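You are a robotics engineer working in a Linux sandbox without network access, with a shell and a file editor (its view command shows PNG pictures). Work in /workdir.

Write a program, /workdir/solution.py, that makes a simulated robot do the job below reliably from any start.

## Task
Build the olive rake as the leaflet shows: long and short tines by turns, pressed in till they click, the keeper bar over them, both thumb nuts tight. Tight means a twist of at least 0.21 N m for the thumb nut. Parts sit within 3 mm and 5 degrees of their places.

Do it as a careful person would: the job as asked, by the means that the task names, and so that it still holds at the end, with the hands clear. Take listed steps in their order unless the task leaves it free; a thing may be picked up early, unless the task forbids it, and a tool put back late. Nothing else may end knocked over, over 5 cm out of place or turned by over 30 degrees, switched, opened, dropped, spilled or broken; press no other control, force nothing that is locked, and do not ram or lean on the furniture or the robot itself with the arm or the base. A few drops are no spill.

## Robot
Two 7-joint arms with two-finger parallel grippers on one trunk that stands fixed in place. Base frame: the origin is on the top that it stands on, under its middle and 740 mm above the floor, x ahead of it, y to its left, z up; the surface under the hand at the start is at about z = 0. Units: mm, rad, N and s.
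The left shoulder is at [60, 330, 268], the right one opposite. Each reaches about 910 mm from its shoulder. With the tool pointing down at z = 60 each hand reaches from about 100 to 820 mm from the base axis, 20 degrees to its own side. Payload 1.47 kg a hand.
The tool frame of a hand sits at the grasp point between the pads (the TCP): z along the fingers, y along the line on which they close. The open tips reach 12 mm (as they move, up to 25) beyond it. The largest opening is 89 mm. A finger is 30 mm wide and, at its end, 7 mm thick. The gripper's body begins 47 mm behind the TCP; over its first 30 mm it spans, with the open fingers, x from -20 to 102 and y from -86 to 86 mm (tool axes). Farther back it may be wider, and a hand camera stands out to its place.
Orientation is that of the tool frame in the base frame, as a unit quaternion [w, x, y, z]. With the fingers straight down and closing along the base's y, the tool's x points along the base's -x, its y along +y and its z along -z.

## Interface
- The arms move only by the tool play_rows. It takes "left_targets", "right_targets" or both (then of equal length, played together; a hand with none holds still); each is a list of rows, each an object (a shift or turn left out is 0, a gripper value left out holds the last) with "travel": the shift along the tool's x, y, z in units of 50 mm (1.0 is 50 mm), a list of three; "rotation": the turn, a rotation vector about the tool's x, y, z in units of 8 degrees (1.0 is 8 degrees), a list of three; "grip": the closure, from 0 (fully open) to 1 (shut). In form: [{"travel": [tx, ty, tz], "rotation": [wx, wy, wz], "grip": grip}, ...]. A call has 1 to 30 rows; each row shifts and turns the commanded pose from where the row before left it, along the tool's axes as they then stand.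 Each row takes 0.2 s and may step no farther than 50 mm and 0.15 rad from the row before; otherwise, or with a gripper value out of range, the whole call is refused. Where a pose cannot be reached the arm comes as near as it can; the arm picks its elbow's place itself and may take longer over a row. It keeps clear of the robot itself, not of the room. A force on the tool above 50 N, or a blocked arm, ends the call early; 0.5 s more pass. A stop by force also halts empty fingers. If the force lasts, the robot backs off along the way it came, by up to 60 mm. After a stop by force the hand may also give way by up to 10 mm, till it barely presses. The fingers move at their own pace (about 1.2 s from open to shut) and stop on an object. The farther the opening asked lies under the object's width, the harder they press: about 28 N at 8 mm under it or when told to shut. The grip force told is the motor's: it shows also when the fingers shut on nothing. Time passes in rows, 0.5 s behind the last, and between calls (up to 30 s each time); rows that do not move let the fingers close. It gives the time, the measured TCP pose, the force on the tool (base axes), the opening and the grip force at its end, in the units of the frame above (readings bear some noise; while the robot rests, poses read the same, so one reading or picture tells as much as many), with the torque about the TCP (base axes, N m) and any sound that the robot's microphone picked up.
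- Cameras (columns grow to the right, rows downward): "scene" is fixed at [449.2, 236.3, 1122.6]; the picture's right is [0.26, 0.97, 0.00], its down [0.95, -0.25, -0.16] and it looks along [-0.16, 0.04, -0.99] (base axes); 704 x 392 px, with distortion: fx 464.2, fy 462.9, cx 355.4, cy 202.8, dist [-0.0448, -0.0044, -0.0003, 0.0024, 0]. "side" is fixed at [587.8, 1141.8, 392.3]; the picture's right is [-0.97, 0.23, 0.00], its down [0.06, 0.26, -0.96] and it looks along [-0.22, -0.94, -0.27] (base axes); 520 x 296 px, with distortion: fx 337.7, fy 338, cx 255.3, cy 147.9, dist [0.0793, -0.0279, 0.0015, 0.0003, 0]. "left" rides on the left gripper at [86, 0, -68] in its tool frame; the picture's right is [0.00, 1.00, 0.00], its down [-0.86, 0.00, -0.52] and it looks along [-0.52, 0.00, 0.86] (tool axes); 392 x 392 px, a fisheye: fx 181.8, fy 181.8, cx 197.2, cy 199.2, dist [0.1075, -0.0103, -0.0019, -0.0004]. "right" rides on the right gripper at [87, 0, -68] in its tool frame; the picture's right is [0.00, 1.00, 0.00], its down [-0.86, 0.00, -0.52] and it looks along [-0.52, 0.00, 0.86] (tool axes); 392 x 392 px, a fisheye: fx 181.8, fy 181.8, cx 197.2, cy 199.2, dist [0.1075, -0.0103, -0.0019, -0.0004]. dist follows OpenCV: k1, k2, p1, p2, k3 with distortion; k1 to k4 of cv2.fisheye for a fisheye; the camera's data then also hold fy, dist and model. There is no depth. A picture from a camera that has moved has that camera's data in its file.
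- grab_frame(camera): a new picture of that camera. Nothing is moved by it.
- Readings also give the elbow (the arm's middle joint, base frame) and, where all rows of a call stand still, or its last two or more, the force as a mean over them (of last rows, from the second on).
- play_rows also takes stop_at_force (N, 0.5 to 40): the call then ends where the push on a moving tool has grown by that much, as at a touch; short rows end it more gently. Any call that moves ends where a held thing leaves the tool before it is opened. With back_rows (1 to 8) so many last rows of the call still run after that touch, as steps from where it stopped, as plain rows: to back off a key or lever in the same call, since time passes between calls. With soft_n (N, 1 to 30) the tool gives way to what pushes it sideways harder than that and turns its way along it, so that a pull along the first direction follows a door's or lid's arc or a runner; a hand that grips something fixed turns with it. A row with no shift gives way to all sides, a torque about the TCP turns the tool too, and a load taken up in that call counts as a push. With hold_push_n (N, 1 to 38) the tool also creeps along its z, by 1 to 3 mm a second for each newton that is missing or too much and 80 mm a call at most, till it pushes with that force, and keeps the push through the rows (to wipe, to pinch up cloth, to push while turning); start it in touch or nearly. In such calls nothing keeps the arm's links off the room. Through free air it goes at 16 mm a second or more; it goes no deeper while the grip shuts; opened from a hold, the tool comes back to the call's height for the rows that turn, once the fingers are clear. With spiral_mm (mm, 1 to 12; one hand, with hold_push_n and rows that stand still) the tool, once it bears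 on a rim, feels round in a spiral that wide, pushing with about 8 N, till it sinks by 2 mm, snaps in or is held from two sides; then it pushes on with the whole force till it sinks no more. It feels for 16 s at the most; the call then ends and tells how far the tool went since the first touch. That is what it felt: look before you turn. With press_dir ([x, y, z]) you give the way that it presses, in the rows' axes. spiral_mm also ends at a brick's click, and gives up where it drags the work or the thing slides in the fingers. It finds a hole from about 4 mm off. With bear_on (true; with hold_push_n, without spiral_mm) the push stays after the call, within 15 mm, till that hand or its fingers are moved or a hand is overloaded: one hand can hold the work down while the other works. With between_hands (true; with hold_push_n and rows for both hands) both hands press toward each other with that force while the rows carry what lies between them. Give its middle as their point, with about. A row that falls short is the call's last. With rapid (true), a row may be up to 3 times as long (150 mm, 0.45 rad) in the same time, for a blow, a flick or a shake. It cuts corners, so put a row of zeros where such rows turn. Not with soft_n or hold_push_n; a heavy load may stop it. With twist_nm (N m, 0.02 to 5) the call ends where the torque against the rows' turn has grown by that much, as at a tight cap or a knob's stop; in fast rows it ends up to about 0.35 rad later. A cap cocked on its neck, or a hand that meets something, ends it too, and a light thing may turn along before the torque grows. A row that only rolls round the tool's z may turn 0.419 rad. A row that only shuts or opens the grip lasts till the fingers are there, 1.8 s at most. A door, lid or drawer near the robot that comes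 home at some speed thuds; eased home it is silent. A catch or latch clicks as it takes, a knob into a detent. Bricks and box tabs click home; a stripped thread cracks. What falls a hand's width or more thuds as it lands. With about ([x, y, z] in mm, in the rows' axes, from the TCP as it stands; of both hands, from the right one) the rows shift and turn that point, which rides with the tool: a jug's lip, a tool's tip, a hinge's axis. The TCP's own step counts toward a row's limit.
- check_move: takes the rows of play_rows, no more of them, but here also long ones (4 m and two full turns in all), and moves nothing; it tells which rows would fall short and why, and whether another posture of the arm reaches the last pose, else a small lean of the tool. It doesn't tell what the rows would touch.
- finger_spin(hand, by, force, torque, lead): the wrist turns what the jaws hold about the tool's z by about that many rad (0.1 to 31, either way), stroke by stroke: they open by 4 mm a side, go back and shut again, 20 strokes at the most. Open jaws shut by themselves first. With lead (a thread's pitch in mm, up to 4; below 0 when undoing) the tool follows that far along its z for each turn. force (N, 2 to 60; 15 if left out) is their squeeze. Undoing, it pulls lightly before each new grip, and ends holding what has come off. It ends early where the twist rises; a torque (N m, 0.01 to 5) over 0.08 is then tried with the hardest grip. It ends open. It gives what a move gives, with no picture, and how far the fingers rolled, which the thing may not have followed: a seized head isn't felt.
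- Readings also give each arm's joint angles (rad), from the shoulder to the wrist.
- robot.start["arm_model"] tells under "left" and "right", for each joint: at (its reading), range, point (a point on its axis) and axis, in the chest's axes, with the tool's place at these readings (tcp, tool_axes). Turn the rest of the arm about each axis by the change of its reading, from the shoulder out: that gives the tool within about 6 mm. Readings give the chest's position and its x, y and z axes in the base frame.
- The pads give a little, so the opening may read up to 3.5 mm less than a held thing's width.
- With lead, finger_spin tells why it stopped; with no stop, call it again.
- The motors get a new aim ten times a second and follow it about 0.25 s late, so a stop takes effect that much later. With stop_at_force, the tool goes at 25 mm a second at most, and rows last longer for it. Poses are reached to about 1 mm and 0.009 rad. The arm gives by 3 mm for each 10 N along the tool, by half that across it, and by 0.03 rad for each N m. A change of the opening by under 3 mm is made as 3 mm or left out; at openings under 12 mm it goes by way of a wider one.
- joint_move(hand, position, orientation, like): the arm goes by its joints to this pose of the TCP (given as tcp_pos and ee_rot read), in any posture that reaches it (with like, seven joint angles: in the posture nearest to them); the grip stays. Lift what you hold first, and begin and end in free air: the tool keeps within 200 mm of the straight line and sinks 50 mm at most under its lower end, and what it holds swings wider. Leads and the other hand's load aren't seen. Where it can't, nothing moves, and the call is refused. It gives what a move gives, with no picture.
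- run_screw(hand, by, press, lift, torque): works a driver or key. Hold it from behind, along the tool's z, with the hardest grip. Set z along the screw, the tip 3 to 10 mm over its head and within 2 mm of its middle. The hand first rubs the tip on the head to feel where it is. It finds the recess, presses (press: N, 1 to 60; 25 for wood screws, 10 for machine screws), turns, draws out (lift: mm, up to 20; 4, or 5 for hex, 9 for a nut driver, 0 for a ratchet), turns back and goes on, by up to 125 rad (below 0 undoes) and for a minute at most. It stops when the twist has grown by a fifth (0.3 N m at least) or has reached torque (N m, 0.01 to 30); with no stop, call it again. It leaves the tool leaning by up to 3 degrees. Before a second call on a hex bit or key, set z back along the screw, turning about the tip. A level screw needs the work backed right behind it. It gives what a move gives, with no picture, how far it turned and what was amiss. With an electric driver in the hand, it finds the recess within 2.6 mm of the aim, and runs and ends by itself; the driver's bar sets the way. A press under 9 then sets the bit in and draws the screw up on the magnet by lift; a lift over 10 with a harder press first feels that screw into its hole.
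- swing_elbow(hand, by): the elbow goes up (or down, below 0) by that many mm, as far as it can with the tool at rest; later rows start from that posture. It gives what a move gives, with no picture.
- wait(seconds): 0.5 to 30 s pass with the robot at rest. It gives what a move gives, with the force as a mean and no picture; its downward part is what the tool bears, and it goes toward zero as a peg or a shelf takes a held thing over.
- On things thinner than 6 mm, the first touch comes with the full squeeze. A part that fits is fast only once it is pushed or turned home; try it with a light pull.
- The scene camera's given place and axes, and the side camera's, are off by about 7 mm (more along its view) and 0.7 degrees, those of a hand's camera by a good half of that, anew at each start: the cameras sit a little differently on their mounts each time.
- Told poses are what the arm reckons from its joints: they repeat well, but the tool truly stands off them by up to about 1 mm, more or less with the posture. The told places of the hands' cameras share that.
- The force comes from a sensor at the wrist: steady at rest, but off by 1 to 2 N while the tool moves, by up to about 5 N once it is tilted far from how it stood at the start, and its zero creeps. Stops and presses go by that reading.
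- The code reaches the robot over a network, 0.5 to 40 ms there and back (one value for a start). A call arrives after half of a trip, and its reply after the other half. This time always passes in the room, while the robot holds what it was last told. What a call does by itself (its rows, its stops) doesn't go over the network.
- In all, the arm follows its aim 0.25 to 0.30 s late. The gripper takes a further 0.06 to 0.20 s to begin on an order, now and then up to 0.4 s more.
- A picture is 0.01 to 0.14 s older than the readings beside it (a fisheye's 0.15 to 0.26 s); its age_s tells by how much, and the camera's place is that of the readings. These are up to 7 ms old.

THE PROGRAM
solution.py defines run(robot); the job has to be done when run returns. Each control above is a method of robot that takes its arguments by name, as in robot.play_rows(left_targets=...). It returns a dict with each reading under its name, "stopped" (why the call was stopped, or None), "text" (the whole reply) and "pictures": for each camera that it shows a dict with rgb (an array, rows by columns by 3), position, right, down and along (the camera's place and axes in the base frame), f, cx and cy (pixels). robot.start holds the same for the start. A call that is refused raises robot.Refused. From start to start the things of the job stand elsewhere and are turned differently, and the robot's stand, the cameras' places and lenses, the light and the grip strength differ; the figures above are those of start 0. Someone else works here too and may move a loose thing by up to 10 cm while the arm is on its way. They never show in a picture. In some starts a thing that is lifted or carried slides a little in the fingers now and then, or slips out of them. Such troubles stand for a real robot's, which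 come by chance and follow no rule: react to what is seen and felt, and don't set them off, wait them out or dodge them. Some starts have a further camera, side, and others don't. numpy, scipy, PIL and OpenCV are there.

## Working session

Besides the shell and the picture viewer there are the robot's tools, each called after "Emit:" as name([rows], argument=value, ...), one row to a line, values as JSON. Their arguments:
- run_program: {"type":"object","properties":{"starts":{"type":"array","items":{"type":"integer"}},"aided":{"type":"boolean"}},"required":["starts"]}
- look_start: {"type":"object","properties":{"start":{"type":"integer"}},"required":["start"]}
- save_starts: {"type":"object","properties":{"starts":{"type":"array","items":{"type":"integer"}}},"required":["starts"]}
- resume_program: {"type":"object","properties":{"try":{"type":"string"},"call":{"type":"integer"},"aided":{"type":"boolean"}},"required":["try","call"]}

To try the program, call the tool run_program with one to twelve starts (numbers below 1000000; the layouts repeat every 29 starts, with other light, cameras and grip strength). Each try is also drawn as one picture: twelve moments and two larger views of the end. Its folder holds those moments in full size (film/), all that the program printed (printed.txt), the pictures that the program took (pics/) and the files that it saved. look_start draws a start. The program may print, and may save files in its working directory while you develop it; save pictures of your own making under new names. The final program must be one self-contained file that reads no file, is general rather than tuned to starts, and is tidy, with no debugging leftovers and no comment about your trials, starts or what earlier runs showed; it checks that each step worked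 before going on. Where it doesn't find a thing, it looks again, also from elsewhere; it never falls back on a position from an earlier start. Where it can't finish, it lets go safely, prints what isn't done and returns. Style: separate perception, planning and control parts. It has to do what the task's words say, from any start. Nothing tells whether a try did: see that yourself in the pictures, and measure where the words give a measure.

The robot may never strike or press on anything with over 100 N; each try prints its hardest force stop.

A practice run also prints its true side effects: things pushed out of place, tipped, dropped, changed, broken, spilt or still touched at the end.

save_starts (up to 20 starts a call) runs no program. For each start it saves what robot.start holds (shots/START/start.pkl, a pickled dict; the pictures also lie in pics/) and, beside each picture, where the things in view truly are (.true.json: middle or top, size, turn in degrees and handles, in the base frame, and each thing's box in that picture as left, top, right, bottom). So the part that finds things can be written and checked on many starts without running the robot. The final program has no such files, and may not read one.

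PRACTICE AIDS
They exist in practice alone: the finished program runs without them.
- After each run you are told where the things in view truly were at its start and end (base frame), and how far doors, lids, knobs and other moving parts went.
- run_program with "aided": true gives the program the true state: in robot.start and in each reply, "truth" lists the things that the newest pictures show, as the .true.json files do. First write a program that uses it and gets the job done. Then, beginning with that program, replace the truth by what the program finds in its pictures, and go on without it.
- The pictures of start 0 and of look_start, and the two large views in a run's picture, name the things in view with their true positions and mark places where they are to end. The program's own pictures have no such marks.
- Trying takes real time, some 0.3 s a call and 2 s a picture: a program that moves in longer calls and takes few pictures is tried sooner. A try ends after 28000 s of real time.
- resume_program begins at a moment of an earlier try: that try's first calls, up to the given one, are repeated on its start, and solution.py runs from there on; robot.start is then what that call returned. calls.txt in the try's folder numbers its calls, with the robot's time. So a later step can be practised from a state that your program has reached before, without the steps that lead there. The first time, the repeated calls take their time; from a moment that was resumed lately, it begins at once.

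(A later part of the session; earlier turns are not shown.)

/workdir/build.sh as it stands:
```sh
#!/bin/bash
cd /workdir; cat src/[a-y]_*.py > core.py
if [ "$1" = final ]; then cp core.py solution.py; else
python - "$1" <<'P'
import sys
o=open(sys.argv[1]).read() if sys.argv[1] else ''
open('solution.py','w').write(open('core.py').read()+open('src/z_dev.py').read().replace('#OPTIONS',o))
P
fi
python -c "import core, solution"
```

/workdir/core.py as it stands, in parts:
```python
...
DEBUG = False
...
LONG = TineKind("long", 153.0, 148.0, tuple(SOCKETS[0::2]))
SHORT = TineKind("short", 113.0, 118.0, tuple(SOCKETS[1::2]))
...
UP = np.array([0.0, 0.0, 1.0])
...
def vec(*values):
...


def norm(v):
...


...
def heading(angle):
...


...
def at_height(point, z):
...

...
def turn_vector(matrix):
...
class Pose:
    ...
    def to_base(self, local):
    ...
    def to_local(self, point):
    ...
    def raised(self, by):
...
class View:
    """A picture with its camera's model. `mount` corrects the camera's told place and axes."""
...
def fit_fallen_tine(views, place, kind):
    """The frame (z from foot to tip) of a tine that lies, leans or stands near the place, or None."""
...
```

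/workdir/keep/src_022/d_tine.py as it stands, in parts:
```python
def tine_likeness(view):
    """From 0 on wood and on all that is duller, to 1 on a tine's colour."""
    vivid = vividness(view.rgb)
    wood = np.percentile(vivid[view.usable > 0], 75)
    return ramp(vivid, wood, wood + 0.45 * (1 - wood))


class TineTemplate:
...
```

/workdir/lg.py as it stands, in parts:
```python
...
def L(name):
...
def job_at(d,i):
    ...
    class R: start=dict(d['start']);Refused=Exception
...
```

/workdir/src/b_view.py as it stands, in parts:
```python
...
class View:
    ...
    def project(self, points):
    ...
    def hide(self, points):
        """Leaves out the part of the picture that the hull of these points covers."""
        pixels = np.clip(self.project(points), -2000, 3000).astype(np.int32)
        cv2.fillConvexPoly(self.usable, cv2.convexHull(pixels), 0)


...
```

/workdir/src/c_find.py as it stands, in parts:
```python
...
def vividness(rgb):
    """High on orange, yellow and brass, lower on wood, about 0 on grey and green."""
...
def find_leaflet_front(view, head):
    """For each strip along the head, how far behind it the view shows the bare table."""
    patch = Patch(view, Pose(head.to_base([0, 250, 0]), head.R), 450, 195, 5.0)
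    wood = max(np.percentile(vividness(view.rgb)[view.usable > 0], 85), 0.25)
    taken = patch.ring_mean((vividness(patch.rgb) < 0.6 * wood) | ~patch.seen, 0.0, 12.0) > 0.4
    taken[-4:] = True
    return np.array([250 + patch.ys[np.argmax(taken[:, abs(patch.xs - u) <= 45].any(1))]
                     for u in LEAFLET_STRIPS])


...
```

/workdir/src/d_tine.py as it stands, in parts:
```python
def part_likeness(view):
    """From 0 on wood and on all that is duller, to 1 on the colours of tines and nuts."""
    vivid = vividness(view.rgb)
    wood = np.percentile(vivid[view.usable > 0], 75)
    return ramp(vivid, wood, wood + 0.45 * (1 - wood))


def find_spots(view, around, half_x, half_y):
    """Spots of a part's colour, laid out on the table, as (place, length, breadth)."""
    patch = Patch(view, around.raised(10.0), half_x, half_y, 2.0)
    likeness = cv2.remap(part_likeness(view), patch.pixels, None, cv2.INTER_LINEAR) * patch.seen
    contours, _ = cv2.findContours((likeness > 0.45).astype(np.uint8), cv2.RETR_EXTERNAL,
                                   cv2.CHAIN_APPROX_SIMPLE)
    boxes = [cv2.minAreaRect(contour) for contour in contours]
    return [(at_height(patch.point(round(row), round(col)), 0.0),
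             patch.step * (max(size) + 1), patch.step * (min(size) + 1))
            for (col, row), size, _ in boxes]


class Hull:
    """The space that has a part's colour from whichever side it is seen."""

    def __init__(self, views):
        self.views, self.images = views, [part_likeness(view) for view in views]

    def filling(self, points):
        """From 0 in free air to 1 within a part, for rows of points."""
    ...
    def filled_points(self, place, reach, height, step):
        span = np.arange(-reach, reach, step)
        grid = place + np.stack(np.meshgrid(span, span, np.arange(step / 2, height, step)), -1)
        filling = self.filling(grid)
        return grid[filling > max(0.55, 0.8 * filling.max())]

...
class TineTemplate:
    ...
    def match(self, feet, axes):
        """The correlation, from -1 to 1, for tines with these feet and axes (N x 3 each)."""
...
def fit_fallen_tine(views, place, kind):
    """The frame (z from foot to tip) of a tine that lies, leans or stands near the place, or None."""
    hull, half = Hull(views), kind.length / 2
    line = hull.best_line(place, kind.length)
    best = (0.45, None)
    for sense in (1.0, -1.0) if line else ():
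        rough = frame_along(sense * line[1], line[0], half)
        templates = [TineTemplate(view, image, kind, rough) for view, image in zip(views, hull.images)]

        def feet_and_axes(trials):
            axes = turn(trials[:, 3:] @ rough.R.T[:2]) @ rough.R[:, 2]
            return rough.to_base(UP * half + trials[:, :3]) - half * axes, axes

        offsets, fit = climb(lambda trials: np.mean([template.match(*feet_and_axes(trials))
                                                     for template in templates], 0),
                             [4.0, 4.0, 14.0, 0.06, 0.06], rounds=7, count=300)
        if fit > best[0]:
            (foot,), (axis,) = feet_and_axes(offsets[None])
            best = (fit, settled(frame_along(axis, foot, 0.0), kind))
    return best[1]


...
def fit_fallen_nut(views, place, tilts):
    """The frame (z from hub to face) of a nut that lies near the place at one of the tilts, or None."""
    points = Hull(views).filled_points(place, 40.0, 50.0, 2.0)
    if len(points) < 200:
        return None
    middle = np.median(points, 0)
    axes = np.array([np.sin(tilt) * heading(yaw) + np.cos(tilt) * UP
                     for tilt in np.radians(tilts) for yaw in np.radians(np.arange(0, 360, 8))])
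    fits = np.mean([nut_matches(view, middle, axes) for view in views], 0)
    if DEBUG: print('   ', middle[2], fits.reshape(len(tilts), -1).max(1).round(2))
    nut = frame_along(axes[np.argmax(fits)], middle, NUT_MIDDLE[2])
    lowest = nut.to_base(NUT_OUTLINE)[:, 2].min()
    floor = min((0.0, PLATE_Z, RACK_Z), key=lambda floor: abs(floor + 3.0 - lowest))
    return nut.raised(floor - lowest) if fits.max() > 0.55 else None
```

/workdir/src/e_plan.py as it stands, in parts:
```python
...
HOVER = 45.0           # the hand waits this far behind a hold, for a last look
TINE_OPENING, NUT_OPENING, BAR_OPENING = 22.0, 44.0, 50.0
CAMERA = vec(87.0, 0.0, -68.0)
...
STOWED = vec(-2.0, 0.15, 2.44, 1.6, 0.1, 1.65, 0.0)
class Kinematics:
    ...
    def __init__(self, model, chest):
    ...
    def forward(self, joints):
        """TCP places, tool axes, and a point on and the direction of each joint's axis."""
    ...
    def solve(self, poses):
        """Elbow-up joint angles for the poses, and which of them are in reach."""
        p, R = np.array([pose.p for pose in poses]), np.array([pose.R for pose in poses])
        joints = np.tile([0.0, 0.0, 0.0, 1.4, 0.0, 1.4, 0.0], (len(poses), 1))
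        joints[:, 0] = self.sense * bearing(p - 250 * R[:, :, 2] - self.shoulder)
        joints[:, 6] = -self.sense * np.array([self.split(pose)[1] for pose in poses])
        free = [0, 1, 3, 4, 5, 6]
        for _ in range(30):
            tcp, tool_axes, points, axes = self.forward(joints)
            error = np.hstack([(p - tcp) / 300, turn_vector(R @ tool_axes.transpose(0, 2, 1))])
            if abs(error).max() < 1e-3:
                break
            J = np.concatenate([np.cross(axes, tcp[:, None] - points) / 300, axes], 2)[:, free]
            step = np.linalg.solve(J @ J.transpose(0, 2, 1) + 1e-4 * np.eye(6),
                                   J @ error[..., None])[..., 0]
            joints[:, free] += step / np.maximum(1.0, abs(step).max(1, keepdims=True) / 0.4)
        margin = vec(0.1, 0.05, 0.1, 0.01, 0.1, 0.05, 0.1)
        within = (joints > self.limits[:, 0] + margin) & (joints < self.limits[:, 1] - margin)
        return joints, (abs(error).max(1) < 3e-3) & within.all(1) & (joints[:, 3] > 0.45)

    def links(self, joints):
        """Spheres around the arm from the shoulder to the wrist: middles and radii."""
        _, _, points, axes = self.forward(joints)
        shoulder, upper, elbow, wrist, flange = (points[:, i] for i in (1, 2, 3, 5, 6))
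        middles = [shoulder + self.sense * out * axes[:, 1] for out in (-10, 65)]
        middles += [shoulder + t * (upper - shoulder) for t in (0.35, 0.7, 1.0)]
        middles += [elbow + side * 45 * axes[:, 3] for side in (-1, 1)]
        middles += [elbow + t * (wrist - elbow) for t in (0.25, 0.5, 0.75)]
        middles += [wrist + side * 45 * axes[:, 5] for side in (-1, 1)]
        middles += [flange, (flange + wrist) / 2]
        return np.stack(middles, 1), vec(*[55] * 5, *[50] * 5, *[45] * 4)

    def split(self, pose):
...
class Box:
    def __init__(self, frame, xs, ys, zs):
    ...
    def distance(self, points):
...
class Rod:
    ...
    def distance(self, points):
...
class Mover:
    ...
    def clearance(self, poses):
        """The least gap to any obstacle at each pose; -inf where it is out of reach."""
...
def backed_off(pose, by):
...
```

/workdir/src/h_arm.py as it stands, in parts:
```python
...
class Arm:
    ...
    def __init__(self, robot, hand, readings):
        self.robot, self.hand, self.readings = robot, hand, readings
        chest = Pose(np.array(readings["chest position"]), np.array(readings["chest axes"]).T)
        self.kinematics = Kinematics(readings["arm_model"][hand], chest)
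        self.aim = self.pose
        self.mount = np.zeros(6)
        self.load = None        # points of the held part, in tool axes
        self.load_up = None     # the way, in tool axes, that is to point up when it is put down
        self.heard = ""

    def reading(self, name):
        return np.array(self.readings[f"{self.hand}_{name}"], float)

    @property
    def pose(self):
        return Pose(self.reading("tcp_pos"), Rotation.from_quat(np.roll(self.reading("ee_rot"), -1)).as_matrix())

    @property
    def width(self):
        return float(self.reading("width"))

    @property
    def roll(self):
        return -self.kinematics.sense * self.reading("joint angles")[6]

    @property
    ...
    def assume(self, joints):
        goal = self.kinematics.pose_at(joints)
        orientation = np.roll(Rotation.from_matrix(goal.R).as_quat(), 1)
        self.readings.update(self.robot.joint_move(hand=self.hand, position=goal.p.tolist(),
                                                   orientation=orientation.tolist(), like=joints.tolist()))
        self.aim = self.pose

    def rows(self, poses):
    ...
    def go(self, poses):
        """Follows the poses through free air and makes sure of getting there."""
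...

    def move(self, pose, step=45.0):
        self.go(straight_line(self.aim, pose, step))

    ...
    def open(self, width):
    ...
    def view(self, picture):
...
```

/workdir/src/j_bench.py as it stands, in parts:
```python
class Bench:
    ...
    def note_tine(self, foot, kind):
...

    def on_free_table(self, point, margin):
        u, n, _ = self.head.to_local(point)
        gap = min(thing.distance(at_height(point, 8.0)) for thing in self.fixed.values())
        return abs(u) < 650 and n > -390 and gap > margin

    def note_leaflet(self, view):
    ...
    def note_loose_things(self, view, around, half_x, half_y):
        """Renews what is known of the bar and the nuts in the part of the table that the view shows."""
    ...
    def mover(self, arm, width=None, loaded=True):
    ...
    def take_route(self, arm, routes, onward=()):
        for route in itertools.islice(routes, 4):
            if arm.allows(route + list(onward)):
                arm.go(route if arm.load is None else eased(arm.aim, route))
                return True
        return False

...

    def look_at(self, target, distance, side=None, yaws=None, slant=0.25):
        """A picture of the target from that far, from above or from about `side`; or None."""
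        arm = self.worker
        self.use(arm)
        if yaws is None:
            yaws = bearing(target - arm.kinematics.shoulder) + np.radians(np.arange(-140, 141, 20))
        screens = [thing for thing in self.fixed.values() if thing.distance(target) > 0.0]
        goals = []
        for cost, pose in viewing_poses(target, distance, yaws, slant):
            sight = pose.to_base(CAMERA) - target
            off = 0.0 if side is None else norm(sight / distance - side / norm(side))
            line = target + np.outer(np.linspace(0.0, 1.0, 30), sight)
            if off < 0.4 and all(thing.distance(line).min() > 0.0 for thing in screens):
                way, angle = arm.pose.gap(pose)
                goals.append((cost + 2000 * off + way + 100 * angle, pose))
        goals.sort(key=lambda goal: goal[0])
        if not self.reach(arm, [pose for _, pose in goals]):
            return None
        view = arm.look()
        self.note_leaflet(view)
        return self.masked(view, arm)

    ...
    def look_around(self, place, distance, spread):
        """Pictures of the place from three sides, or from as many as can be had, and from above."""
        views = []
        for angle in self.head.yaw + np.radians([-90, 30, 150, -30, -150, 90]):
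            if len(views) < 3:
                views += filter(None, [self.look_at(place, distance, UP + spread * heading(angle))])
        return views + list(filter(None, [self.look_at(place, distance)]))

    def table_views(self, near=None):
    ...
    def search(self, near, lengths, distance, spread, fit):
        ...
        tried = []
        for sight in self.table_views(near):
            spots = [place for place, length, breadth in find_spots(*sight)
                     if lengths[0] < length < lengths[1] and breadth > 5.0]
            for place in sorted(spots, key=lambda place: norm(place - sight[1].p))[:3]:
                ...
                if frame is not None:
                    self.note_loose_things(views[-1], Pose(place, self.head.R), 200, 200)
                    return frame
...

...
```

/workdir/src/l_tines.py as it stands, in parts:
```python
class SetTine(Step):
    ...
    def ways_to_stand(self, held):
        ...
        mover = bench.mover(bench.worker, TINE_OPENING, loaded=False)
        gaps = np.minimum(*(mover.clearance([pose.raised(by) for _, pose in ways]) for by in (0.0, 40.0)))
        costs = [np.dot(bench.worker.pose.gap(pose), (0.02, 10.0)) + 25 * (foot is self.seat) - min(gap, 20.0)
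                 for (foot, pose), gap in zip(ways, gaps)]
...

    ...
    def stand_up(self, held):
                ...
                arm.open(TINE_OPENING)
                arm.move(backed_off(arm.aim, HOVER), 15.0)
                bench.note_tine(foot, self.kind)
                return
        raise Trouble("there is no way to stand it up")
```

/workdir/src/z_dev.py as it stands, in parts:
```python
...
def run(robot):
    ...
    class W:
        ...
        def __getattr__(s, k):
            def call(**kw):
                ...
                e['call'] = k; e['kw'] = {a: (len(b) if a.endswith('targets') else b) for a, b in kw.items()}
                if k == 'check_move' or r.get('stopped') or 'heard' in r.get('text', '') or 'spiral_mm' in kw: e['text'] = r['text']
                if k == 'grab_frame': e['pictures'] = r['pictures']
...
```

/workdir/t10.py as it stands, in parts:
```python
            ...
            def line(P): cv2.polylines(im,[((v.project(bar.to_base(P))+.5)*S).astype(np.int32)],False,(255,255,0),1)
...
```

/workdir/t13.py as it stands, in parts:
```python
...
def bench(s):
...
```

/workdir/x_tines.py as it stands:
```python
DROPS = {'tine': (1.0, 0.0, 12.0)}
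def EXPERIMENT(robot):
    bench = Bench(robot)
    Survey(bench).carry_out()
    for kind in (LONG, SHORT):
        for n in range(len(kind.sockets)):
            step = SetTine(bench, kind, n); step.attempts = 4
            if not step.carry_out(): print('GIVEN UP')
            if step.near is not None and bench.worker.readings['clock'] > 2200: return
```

View /workdir/v/out.png

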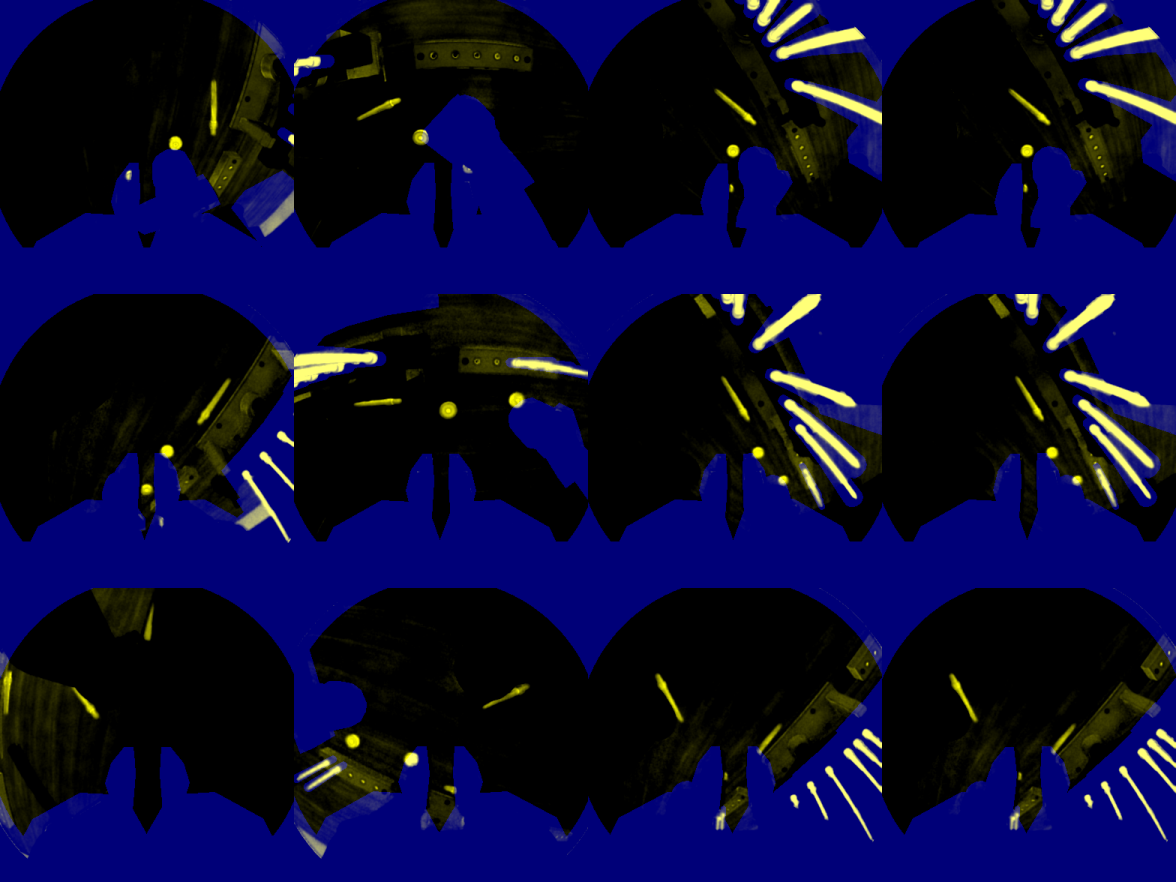

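```bash
cd /workdir && cat > t25.py <<'E'
from lg import *
from core import *
import core,sys,time
def cases(runs,name='fit_fallen_tine'):
    for n in runs:
        d=L(n);j=job_at(d,1)
        for x in d['notes']:
            if x[1]!=name: continue
            c=x[0];fr=[e for e in d['log'][:c] if e['call']=='grab_frame'][-len(x[3]):]
            views=[]
            for e,m in zip(fr,x[3]):
                v=View(list(e['pictures'].values())[0],j.worker.mount);v.usable=m
                if not any(norm(v.position-w.position)<20 for w in views) and m.any(): views.append(v)
            yield n,c,j,views,x[4],fr[-1],x[2]
if __name__=='__main__':
  for n,c,j,views,place,e,old in cases(['023_start1','023_start3','023_start4','023_start6']):
    kind=LONG if 'long' in e['step'] else SHORT
    tr=e['truth'];tr=tr['things'] if isinstance(tr,dict) else tr
    near=sorted([t for t in tr if t['name']==kind.name+' tine'],key=lambda t:norm(np.array(t['middle'])-place))
    t0=time.time();t=fit_fallen_tine(views,place,kind)
    m=np.array(near[0]['middle']) if near else np.zeros(3)
    if t is None: print(n,c,len(views),kind.name,'NONE',j.head.to_local(place).round(),j.head.to_local(m).round())
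    else:
        e=t.to_base(UP*kind.length/2)-m;a=e@t.R[:,2];s=e@t.R[:,1]
        print(n,c,len(views),kind.name,j.head.to_local(m).round(),'along %.1f side %.1f up %.1f'%(a,s,e@-t.R[:,0]),'slope %.2f'%t.R[2,2],'%.1fs'%(time.time()-t0))
E
python t25.py
```

```text
Traceback (most recent call last):
  File "/workdir/t25.py", line 19, in <module>
    near=sorted([t for t in tr if t['name']==kind.name+' tine'],key=lambda t:norm(np.array(t['middle'])-place))
  File "/workdir/t25.py", line 19, in <lambda>
    near=sorted([t for t in tr if t['name']==kind.name+' tine'],key=lambda t:norm(np.array(t['middle'])-place))
                                                                                           ~^^^^^^^^^^
KeyError: 'middle'
```

```bash
cd /workdir && python - <<'E'
from lg import *
d=L('023_start1');e=d['log'][762];print(str(e['truth'])[:700])
E
```

```text
[{'name': 'keeper bar', 'centre': [259.0, 383.0, 6.0], 'size': [340.0, 32.0, 12.0], 'yaw': 42.0, 'tilt': 0, 'foot_top_z': [0.0, 12.0]}, {'name': 'long tine', 'centre': [389.0, 191.0, 177.0], 'size': [14.0, 14.0, 153.0], 'yaw': -54.0, 'tilt': 0, 'foot_top_z': [100.0, 253.0]}, {'name': 'long tine', 'centre': [358.0, 160.0, 177.0], 'size': [14.0, 14.0, 153.0], 'yaw': -72.0, 'tilt': 0, 'foot_top_z': [100.0, 253.0]}, {'name': 'long tine', 'centre': [327.0, 129.0, 177.0], 'size': [14.0, 14.0, 153.0], 'yaw': -27.0, 'tilt': 0, 'foot_top_z': [100.0, 253.0]}, {'name': 'long tine', 'centre': [296.0, 98.0, 177.0], 'size': [14.0, 14.0, 153.0], 'yaw': -24.0, 'tilt': 0, 'foot_top_z': [100.0, 253.0]}, {'nam
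```

```bash
cd /workdir && sed -i "s/'middle'/'centre'/g" t25.py && python t25.py
```

```text
023_start1 127 4 long [-178.  -23.   82.] along -1.5 side 1.0 up -0.5 slope 0.65 2.0s
023_start1 166 4 long [-180. -117.    5.] along 0.3 side -2.0 up 0.3 slope -0.03 2.0s
023_start1 253 4 long [  16. -144.    5.] along 0.3 side -0.3 up 0.3 slope -0.03 2.0s
023_start1 289 4 long [-180. -115.    5.] along 0.7 side 0.8 up 0.3 slope -0.03 2.1s
023_start1 358 3 long [-69. -39.  71.] along -0.2 side 0.0 up -0.5 slope 0.92 1.7s
023_start1 397 4 long [-182. -116.    5.] along 1.1 side -1.2 up 0.3 slope -0.03 1.9s
023_start1 476 4 long [ -34. -147.    5.] along 0.3 side 0.1 up 0.3 slope -0.03 1.9s
023_start1 512 4 long [-180. -115.    5.] along 0.8 side 1.3 up 0.3 slope -0.03 2.0s
023_start1 697 4 short [ 12. 155.   5.] along 1.0 side 0.9 up 0.5 slope -0.05 1.5s
023_start1 763 3 short NONE [119. -96.   0.] [119. -97.   6.]
023_start1 820 4 short NONE [-268.    6.    0.] [-89.  -0. 157.]
023_start1 836 3 short NONE [-364.    6.    0.] [-89.  -0. 157.]
023_start1 864 4 short NONE [-800. -192.    0.] [-89.  -0. 157.]
023_start3 110 4 long [ -22. -138.    5.] along 0.2 side -1.2 up 0.3 slope -0.03 1.9s
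023_start3 145 4 long [-260. -114.    5.] along 0.8 side -1.1 up 0.3 slope -0.03 1.9s
023_start3 216 4 long [ 30. -76.   5.] along 0.9 side 1.0 up 0.3 slope -0.03 1.9s
023_start3 249 4 long [ 63. -79.   5.] along 0.7 side 0.4 up 0.3 slope -0.03 1.9s
023_start3 331 4 long [ -10. -147.    5.] along 0.2 side 0.1 up 0.3 slope -0.03 1.9s
023_start3 371 4 long [-260. -115.    5.] along 1.1 side 1.5 up 0.3 slope -0.03 1.9s
023_start3 444 4 long [-227.  -26.   35.] along 1.0 side 1.3 up -1.0 slope -0.06 1.9s
023_start3 519 4 long [-315. -145.    5.] along -0.1 side 1.1 up 0.3 slope -0.03 1.9s
023_start3 621 3 short [ 44. -73.   6.] along -16.9 side 118.7 up 75.0 slope 0.73 1.2s
023_start3 740 3 short [ 44. -66.   6.] along 42.1 side -149.0 up 30.1 slope 0.96 1.3s
023_start3 765 3 short [  64. -299.    5.] along 2.0 side 0.9 up 0.6 slope -0.05 1.2s
023_start3 824 2 short NONE [-790. -230.    0.] [-89.   1. 157.]
023_start3 905 3 short [ 44. -56.   6.] along 32.1 side -141.3 up 45.4 slope 0.93 1.3s
023_start3 922 4 short [  88. -151.    6.] along 0.4 side 0.3 up -0.5 slope -0.05 1.6s
023_start3 961 4 short [-259. -115.    5.] along 0.9 side 0.7 up 0.5 slope -0.05 1.6s
023_start4 67 4 long [109. -78.  77.] along 0.7 side -0.9 up 1.5 slope 1.00 2.3s
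023_start4 180 4 long [  72. -121.   15.] along 1.9 side 1.5 up -1.4 slope 0.14 1.9s
023_start4 320 4 long [-210.  -89.    5.] along 1.1 side 1.7 up 0.4 slope -0.03 1.9s
023_start4 364 4 long [ 216. -152.    5.] along 4.9 side 1.5 up 0.5 slope -0.03 2.0s
023_start6 75 4 long [ 110. -152.    5.] along -1.1 side 0.4 up 0.4 slope 0.07 2.0s
023_start6 186 4 long [-236.  -57.   26.] along -0.8 side -0.1 up -1.2 slope -0.32 2.0s
023_start6 223 4 long [ 261. -240.    5.] along 0.8 side 1.3 up 0.3 slope -0.03 2.1s
023_start6 303 4 long [ 124. -117.    5.] along -1.0 side 0.9 up 0.3 slope -0.03 2.1s
023_start6 433 4 long [-189.  -54.    5.] along 0.3 side 1.2 up 0.3 slope -0.03 2.1s
023_start6 472 4 long [ 259. -243.    5.] along 0.9 side 0.9 up 0.3 slope -0.03 1.9s
023_start6 574 4 short [-130. -134.    6.] along 0.7 side -0.1 up -0.5 slope -0.05 1.6s
023_start6 612 4 short NONE [ 262. -238.    0.] [ 261. -240.    5.]
023_start6 634 3 short NONE [-140.   22.    0.] [276. -10.  69.]
023_start6 668 3 short NONE [-140.   20.    0.] [276. -10.  69.]
023_start6 686 4 short [ 261. -240.    5.] along 0.6 side 1.5 up 0.5 slope -0.05 1.5s
023_start6 859 3 short [113. -97.   6.] along 0.4 side -0.8 up -0.5 slope -0.05 1.2s
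```

```bash
cd /workdir && cp -r src keep/src_023 && python - <<'E'
import re
def sub(f,a,b,n=1):
    s=open('src/'+f).read();assert s.count(a)>=1,(f,a);assert n==0 or s.count(a)==n,(f,a,s.count(a));open('src/'+f,'w').write(s.replace(a,b))
sub('b_view.py','''        pixels = np.clip(self.project(points), -2000, 3000).astype(np.int32)
        cv2.fillConvexPoly(self.usable, cv2.convexHull(pixels), 0)
''','''        sights = points - self.position
        ahead = points[sights @ self.axes[2] > 0.3 * norm(sights)]
        if len(ahead):
            pixels = np.clip(self.project(ahead), -2000, 3000).astype(np.int32)
            cv2.fillConvexPoly(self.usable, cv2.convexHull(pixels), 0)

    def typical(self, image, percent):
        """The value under which so many percent of the picture's usable part lie."""
        return np.percentile(image[self.usable > 0] if self.usable.any() else image, percent)
''')
sub('c_find.py','np.percentile(vividness(view.rgb)[view.usable > 0], 85)','view.typical(vividness(view.rgb), 85)')
sub('d_tine.py','np.percentile(vivid[view.usable > 0], 75)','view.typical(vivid, 75)')
sub('d_tine.py','''    def __init__(self, views):
        self.views, self.images = views, [part_likeness(view) for view in views]
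''','''    def __init__(self, views, images):
        self.views, self.images = views, images
''')
sub('d_tine.py','''def find_spots(''','''def tine_likeness(view):
    """Like part_likeness, without all that is broader than a tine."""
    disc = cv2.getStructuringElement(cv2.MORPH_ELLIPSE, (13, 13))
    return cv2.morphologyEx(part_likeness(view), cv2.MORPH_TOPHAT, disc)


def find_spots(''')
sub('d_tine.py','Hull(views), kind.length / 2','Hull(views, [tine_likeness(view) for view in views]), kind.length / 2')
sub('d_tine.py','Hull(views).filled_points','Hull(views, [part_likeness(view) for view in views]).filled_points')
sub('d_tine.py','max(0.55, 0.8 * filling.max())','max(0.4, 0.75 * filling.max())')
sub('d_tine.py','''        if fit > best[0]:
            (foot,)''','''        if DEBUG: print('      ', np.array([template.match(*feet_and_axes(offsets[None]))[0] for template in templates]))
        if fit > best[0]:
            (foot,)''')
sub('e_plan.py','''        free = [0, 1, 3, 4, 5, 6]
        for _ in range(30):
            tcp, tool_axes, points, axes = self.forward(joints)
            error = np.hstack([(p - tcp) / 300, turn_vector(R @ tool_axes.transpose(0, 2, 1))])
            if abs(error).max() < 1e-3:
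                break
            J = np.concatenate([np.cross(axes, tcp[:, None] - points) / 300, axes], 2)[:, free]
            step = np.linalg.solve(J @ J.transpose(0, 2, 1) + 1e-4 * np.eye(6),
                                   J @ error[..., None])[..., 0]
            joints[:, free] += step / np.maximum(1.0, abs(step).max(1, keepdims=True) / 0.4)
        margin = vec(0.1, 0.05, 0.1, 0.01, 0.1, 0.05, 0.1)
        within = (joints > self.limits[:, 0] + margin) & (joints < self.limits[:, 1] - margin)
        return joints, (abs(error).max(1) < 3e-3) & within.all(1) & (joints[:, 3] > 0.45)
''','''        for _ in range(30):
            joints, error = self.improve(joints, p, R, vec(1, 1, 0, 1, 1, 1, 1))
            if error.max() < 1e-3:
                break
        margin = vec(0.12, 0.08, 0.1, 0.01, 0.12, 0.08, 0.12)
        within = (joints > self.limits[:, 0] + margin) & (joints < self.limits[:, 1] - margin)
        return joints, (error < 3e-3) & within.all(1) & (joints[:, 3] > 0.5)

    def improve(self, joints, p, R, free):
        """The joints after the least step of the free ones toward the poses, and the errors before it."""
        tcp, tool_axes, points, axes = self.forward(joints)
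        error = np.hstack([(p - tcp) / 300, turn_vector(R @ tool_axes.transpose(0, 2, 1))])
        J = np.concatenate([np.cross(axes, tcp[:, None] - points) / 300, axes], 2) * free[:, None]
        step = (J @ np.linalg.solve(J.transpose(0, 2, 1) @ J + 1e-4 * np.eye(6), error[..., None]))[..., 0]
        return joints + step / np.maximum(1.0, abs(step).max(1, keepdims=True) / 0.4), abs(error).max(1)

    def elbow_drift(self, joints, poses):
        """How far the elbow strays from its top place at each pose, as the robot moves its joints least."""
        track = [joints[None]]
        for pose in poses:
            for _ in range(2):
                track.append(self.improve(track[-1], pose.p, pose.R, np.ones(7))[0])
        elbows = [self.forward(angles)[2][:, 3] for angles in (np.vstack(track[2::2]), self.solve(poses)[0])]
        return norm(elbows[0] - elbows[1])
''')
sub('h_arm.py','''    @property
    def stowed(self):
        return abs(self.reading("joint angles")[2]) > 1.5

''','')
sub('h_arm.py','''        self.heard = ""

''','''        self.heard = ""
        self.stowed = False

''')
sub('h_arm.py','''like=joints.tolist()))
        self.aim = self.pose
''','''like=joints.tolist()))
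        self.aim, self.stowed = self.pose, joints is STOWED
''')
sub('h_arm.py','''    def move(self, pose''','''    def go_far(self, poses):
        """Like go, and raises the elbow wherever it strays from the posture that the plans reckon with."""
        while True:
            if self.kinematics.elbow_drift(self.reading("joint angles"), [self.aim])[0] > 0.6 * ELBOW_DRIFT:
                self.readings.update(self.robot.swing_elbow(hand=self.hand, by=200.0))
            if not poses:
                return
            strays = self.kinematics.elbow_drift(self.reading("joint angles"), poses) > ELBOW_DRIFT
            count = max(np.argmax(strays), 4) if strays.any() else len(poses)
            self.go(poses[:count])
            poses = poses[count:]

    def move(self, pose''')
sub('e_plan.py','''TINE_OPENING, NUT''','''ELBOW_DRIFT = 110.0    # the elbow may stray this far from its top place
TINE_OPENING, NUT''')
sub('j_bench.py','arm.go(route if','arm.go_far(route if')
sub('j_bench.py','''    def look_at(self, target, distance, side=None, yaws=None, slant=0.25):
        """A picture of the target from that far, from above or from about `side`; or None."""''','''    def look_at(self, target, distance, side=None, yaws=None, slant=0.25, unlike=()):
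        """A picture of the target from that far, from above or from about `side`; or None.

        It is taken from another place than the pictures that it has to be unlike.
        """''')
sub('j_bench.py','''            if off < 0.4 and all(thing.distance(line).min() > 0.0 for thing in screens):''','''            if (off < 0.4 and all(norm(view.position - line[-1]) > 0.35 * distance for view in unlike)
                    and all(thing.distance(line).min() > 0.0 for thing in screens)):''')
sub('j_bench.py','''        """Pictures of the place from three sides, or from as many as can be had, and from above."""
        views = []
        for angle in self.head.yaw + np.radians([-90, 30, 150, -30, -150, 90]):
            if len(views) < 3:
                views += filter(None, [self.look_at(place, distance, UP + spread * heading(angle))])
        return views + list(filter(None, [self.look_at(place, distance)]))
''','''        """Pictures of the place from above and from three sides, or from as many as can be had."""
        views, angles = [], self.head.yaw + np.radians([-90, 30, 150, -30, -150, 90])
        for side in [None] + [UP + spread * heading(angle) for angle in angles]:
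            if len(views) < 4:
                views += filter(None, [self.look_at(place, distance, side, unlike=views)])
        return views
''')
sub('j_bench.py','self.note_loose_things(views[-1]','self.note_loose_things(views[0]')
sub('j_bench.py','''                     if lengths[0] < length < lengths[1] and breadth > 5.0]''','''                     if lengths[0] < length < lengths[1] and breadth > 5.0 and self.on_table(place)]''')
sub('j_bench.py','''    def on_free_table(self, point, margin):
        u, n, _ = self.head.to_local(point)
        gap = min(thing.distance(at_height(point, 8.0)) for thing in self.fixed.values())
        return abs(u) < 650 and n > -390 and gap > margin
''','''    def on_table(self, point):
        u, n, _ = self.head.to_local(point)
        return abs(u) < 650 and -390 < n < 450

    def on_free_table(self, point, margin):
        gap = min(thing.distance(at_height(point, 8.0)) for thing in self.fixed.values())
        return self.on_table(point) and gap > margin
''')
sub('l_tines.py','''        gaps = np.minimum(*(mover.clearance([pose.raised(by) for _, pose in ways]) for by in (0.0, 40.0)))
''','''        gaps = np.min([mover.clearance([backed_off(pose, back).raised(up) for _, pose in ways])
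                       for back, up in [(0.0, 0.0), (0.0, 40.0), (HOVER, 0.0)]], 0)
''')
sub('l_tines.py','''                arm.move(backed_off(arm.aim, HOVER), 15.0)
                bench.note_tine(foot, self.kind)
''','''                bench.note_tine(foot, self.kind)
                arm.move(backed_off(arm.aim, HOVER), 15.0)
''')
E
./build.sh x_tines.py && sed -i 's/^if __name__==.__main__.:/if __name__=="__main__":\n  core.DEBUG=len(sys.argv)>1/' t25.py && python t25.py 1 | awk '/^ /{b=b $0; next}{print $0 "  |" b; b=""}' | sed 's/  */ /g' | cut -c1-190
```

```text
023_start1 127 4 long [-178. -23. 82.] along -1.2 side 1.0 up -0.5 slope 0.65 2.0s | [0.89 0.93 0.85 0.81] [0.87 0.75 0.75 0.65]
023_start1 166 4 long [-180. -117. 5.] along 0.3 side -2.0 up 0.3 slope -0.03 1.9s | [0.82 0.85 0.85 0.83] [0.93 0.95 0.95 0.95]
023_start1 253 4 long [ 16. -144. 5.] along 0.0 side -0.2 up 0.3 slope -0.03 2.0s | [0.93 0.95 0.91 0.94] [0.83 0.87 0.88 0.87]
023_start1 289 4 long [-180. -115. 5.] along 0.7 side 0.8 up 0.3 slope -0.03 2.0s | [0.86 0.84 0.87 0.89] [0.93 0.95 0.95 0.95]
023_start1 358 3 long [-69. -39. 71.] along -0.3 side 0.1 up -0.4 slope 0.92 1.8s | [0.92 0.94 0.94] [0.85 0.74 0.81]
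023_start1 397 4 long [-182. -116. 5.] along 1.0 side -1.2 up 0.3 slope -0.03 2.0s | [0.94 0.95 0.96 0.95] [0.87 0.87 0.85 0.84]
023_start1 476 4 long [ -34. -147. 5.] along 0.2 side 0.1 up 0.3 slope -0.03 2.0s | [0.84 0.85 0.88 0.88] [0.94 0.95 0.94 0.95]
023_start1 512 4 long [-180. -115. 5.] along 0.5 side 1.3 up 0.3 slope -0.03 2.0s | [0.87 0.84 0.89 0.88] [0.94 0.95 0.95 0.96]
023_start1 697 4 short [ 12. 155. 5.] along 0.6 side 0.9 up 0.5 slope -0.05 1.5s | [0.88 0.91 0.89 0.9 ] [0.84 0.82 0.85 0.86]
023_start1 763 3 short [119. -97. 6.] along 0.7 side -0.6 up -0.5 slope -0.05 1.2s | [0.83 0.8 0.84] [0.91 0.92 0.92]
023_start1 820 4 short NONE [-268. 6. 0.] [-89. -0. 157.] | [-0. -0. 0.71 0.3 ] [ 0.05 -0. 0.71 0.33]
023_start1 836 3 short NONE [-364. 6. 0.] [-89. -0. 157.] | [0.29 0.4 0.35] [0.32 0.41 0.37]
023_start1 864 4 short NONE [-800. -192. 0.] [-89. -0. 157.] |
023_start3 110 4 long [ -22. -138. 5.] along 0.2 side -1.2 up 0.3 slope -0.03 2.0s | [0.91 0.94 0.93 0.94] [0.85 0.86 0.82 0.83]
023_start3 145 4 long [-260. -114. 5.] along 0.8 side -1.1 up 0.3 slope -0.03 2.1s | [0.85 0.84 0.82 0.83] [0.93 0.95 0.94 0.95]
023_start3 216 4 long [ 30. -76. 5.] along 0.8 side 1.0 up 0.3 slope -0.03 1.9s | [0.85 0.82 0.84 0.87] [0.93 0.92 0.93 0.94]
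023_start3 249 4 long [ 63. -79. 5.] along 0.6 side 0.4 up 0.3 slope -0.03 1.9s | [0.94 0.94 0.94 0.95] [0.87 0.82 0.86 0.89]
023_start3 331 4 long [ -10. -147. 5.] along -0.2 side 0.0 up 0.3 slope -0.03 1.9s | [0.8 0.86 0.85 0.81] [0.93 0.95 0.93 0.94]
023_start3 371 4 long [-260. -115. 5.] along 0.9 side 1.5 up 0.3 slope -0.03 1.9s | [0.93 0.94 0.95 0.94] [0.87 0.8 0.84 0.87]
023_start3 444 4 long [-227. -26. 35.] along 1.3 side 1.3 up -1.1 slope -0.06 2.0s | [0.78 0.82 0.86 0.83] [0.79 0.93 0.92 0.93]
023_start3 519 4 long [-315. -145. 5.] along -0.2 side 1.1 up 0.3 slope -0.03 2.0s | [0.94 0.95 0.93 0.94] [0.84 0.83 0.86 0.84]
023_start3 621 3 short [ 44. -73. 6.] along 0.7 side -0.7 up -0.5 slope -0.05 1.1s | [0.83 0.84 0.8 ] [0.92 0.92 0.92]
023_start3 740 3 short [ 44. -66. 6.] along 0.4 side -0.4 up -0.5 slope -0.05 1.2s | [0.84 0.84 0.8 ] [0.92 0.92 0.92]
023_start3 765 3 short [ 64. -299. 5.] along 1.7 side 0.9 up 0.5 slope -0.05 1.2s | [0.76 0.85 0.93] [0.58 0.73 0.88]
023_start3 824 2 short NONE [-790. -230. 0.] [-89. 1. 157.] |
023_start3 905 3 short [ 44. -56. 6.] along 101.8 side 30.7 up 4.1 slope -0.05 1.1s | [0.88 0.82 0.83] [0.92 0.93 0.89]
023_start3 922 4 short [ 88. -151. 6.] along 0.4 side 0.3 up -0.5 slope -0.05 1.6s | [0.92 0.93 0.91 0.92] [0.84 0.87 0.83 0.84]
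023_start3 961 4 short [-259. -115. 5.] along 0.6 side 0.7 up 0.5 slope -0.05 1.5s | [0.86 0.81 0.84 0.84] [0.91 0.93 0.92 0.93]
023_start4 67 4 long [109. -78. 77.] along 0.1 side -1.2 up 1.4 slope 1.00 2.0s | [0.7 0.73 0.82 0.76] [0.85 0.79 0.95 0.94]
023_start4 180 4 long [ 72. -121. 15.] along 1.8 side 1.6 up -1.5 slope 0.14 1.9s | [0.81 0.8 0.83 0.82] [0.94 0.94 0.92 0.94]
023_start4 320 4 long [-210. -89. 5.] along 1.2 side 1.7 up 0.4 slope -0.03 1.9s | [0.9 0.75 0.83 0.82] [0.94 0.83 0.92 0.89]
023_start4 364 4 long [ 216. -152. 5.] along 5.2 side 1.5 up 0.5 slope -0.03 1.9s | [0.96 0.94 0.96 0.96] [0.85 0.84 0.84 0.87]
023_start6 75 4 long [ 110. -152. 5.] along -0.4 side 0.4 up 0.3 slope -0.03 1.9s | [0.94 0.94 0.94 0.95] [0.8 0.83 0.84 0.82]
023_start6 186 4 long [-236. -57. 26.] along -0.7 side -0.1 up -1.2 slope -0.32 2.0s | [0.89 0.94 0.93 0.94] [0.86 0.84 0.84 0.78]
023_start6 223 4 long [ 261. -240. 5.] along 0.9 side 1.3 up 0.3 slope -0.03 2.0s | [0.86 0.82 0.84 0.87] [0.94 0.91 0.92 0.95]
023_start6 303 4 long [ 124. -117. 5.] along 0.0 side 1.0 up 0.3 slope -0.03 2.0s | [0.81 0.83 0.84 0.85] [0.95 0.93 0.95 0.95]
023_start6 433 4 long [-189. -54. 5.] along 0.3 side 1.2 up 0.3 slope -0.03 1.9s | [0.84 0.85 0.86 0.85] [0.93 0.95 0.94 0.94]
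023_start6 472 4 long [ 259. -243. 5.] along 0.9 side 1.0 up 0.3 slope -0.03 2.0s | [0.96 0.94 0.96 0.95] [0.87 0.84 0.87 0.89]
023_start6 574 4 short [-130. -134. 6.] along 0.6 side -0.1 up -0.5 slope -0.05 1.5s | [0.93 0.94 0.94 0.93] [0.81 0.78 0.84 0.79]
023_start6 612 4 short [ 261. -240. 5.] along 0.6 side 1.9 up 0.5 slope -0.05 1.5s | [0.88 0.91 0.92 0.94] [0.85 0.81 0.84 0.85]
023_start6 634 3 short NONE [-140. 22. 0.] [276. -10. 69.] |
023_start6 668 3 short NONE [-140. 20. 0.] [276. -10. 69.] | [ 0.82 0.1 -0.01] [0.81 0.3 0.13]
023_start6 686 4 short [ 261. -240. 5.] along 0.5 side 1.5 up 0.5 slope -0.05 1.5s | [0.94 0.92 0.93 0.94] [0.87 0.82 0.85 0.86]
023_start6 859 3 short [113. -97. 6.] along 0.4 side -0.8 up -0.5 slope -0.05 1.2s | [0.89 0.93 0.92] [0.84 0.81 0.79]
```

```bash
cd /workdir && python - <<'E'
def sub(f,a,b,n=1):
    s=open('src/'+f).read();assert s.count(a)>=1,(f,a);assert n==0 or s.count(a)==n,(f,a,s.count(a));open('src/'+f,'w').write(s.replace(a,b))
sub('d_tine.py','''        if DEBUG: print('      ', np.array([template.match(*feet_and_axes(offsets[None]))[0] for template in templates]))
''','')
sub('d_tine.py','best = (0.45, None)','best = (0.55, None)')
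sub('z_dev.py',"if k == 'check_move' or","if k in ('check_move', 'swing_elbow') or")
E
cat > ed.py <<'E'
def sub(f,a,b,n=1):
    s=open('/workdir/src/'+f).read();assert s.count(a)>=1,(f,a);assert n==0 or s.count(a)==n,(f,a,s.count(a));open('/workdir/src/'+f,'w').write(s.replace(a,b))
E
sed -i 's/> 1200/> 800/' x_nuts.py; ./build.sh x_nuts.py
```

```text
(no output)
```

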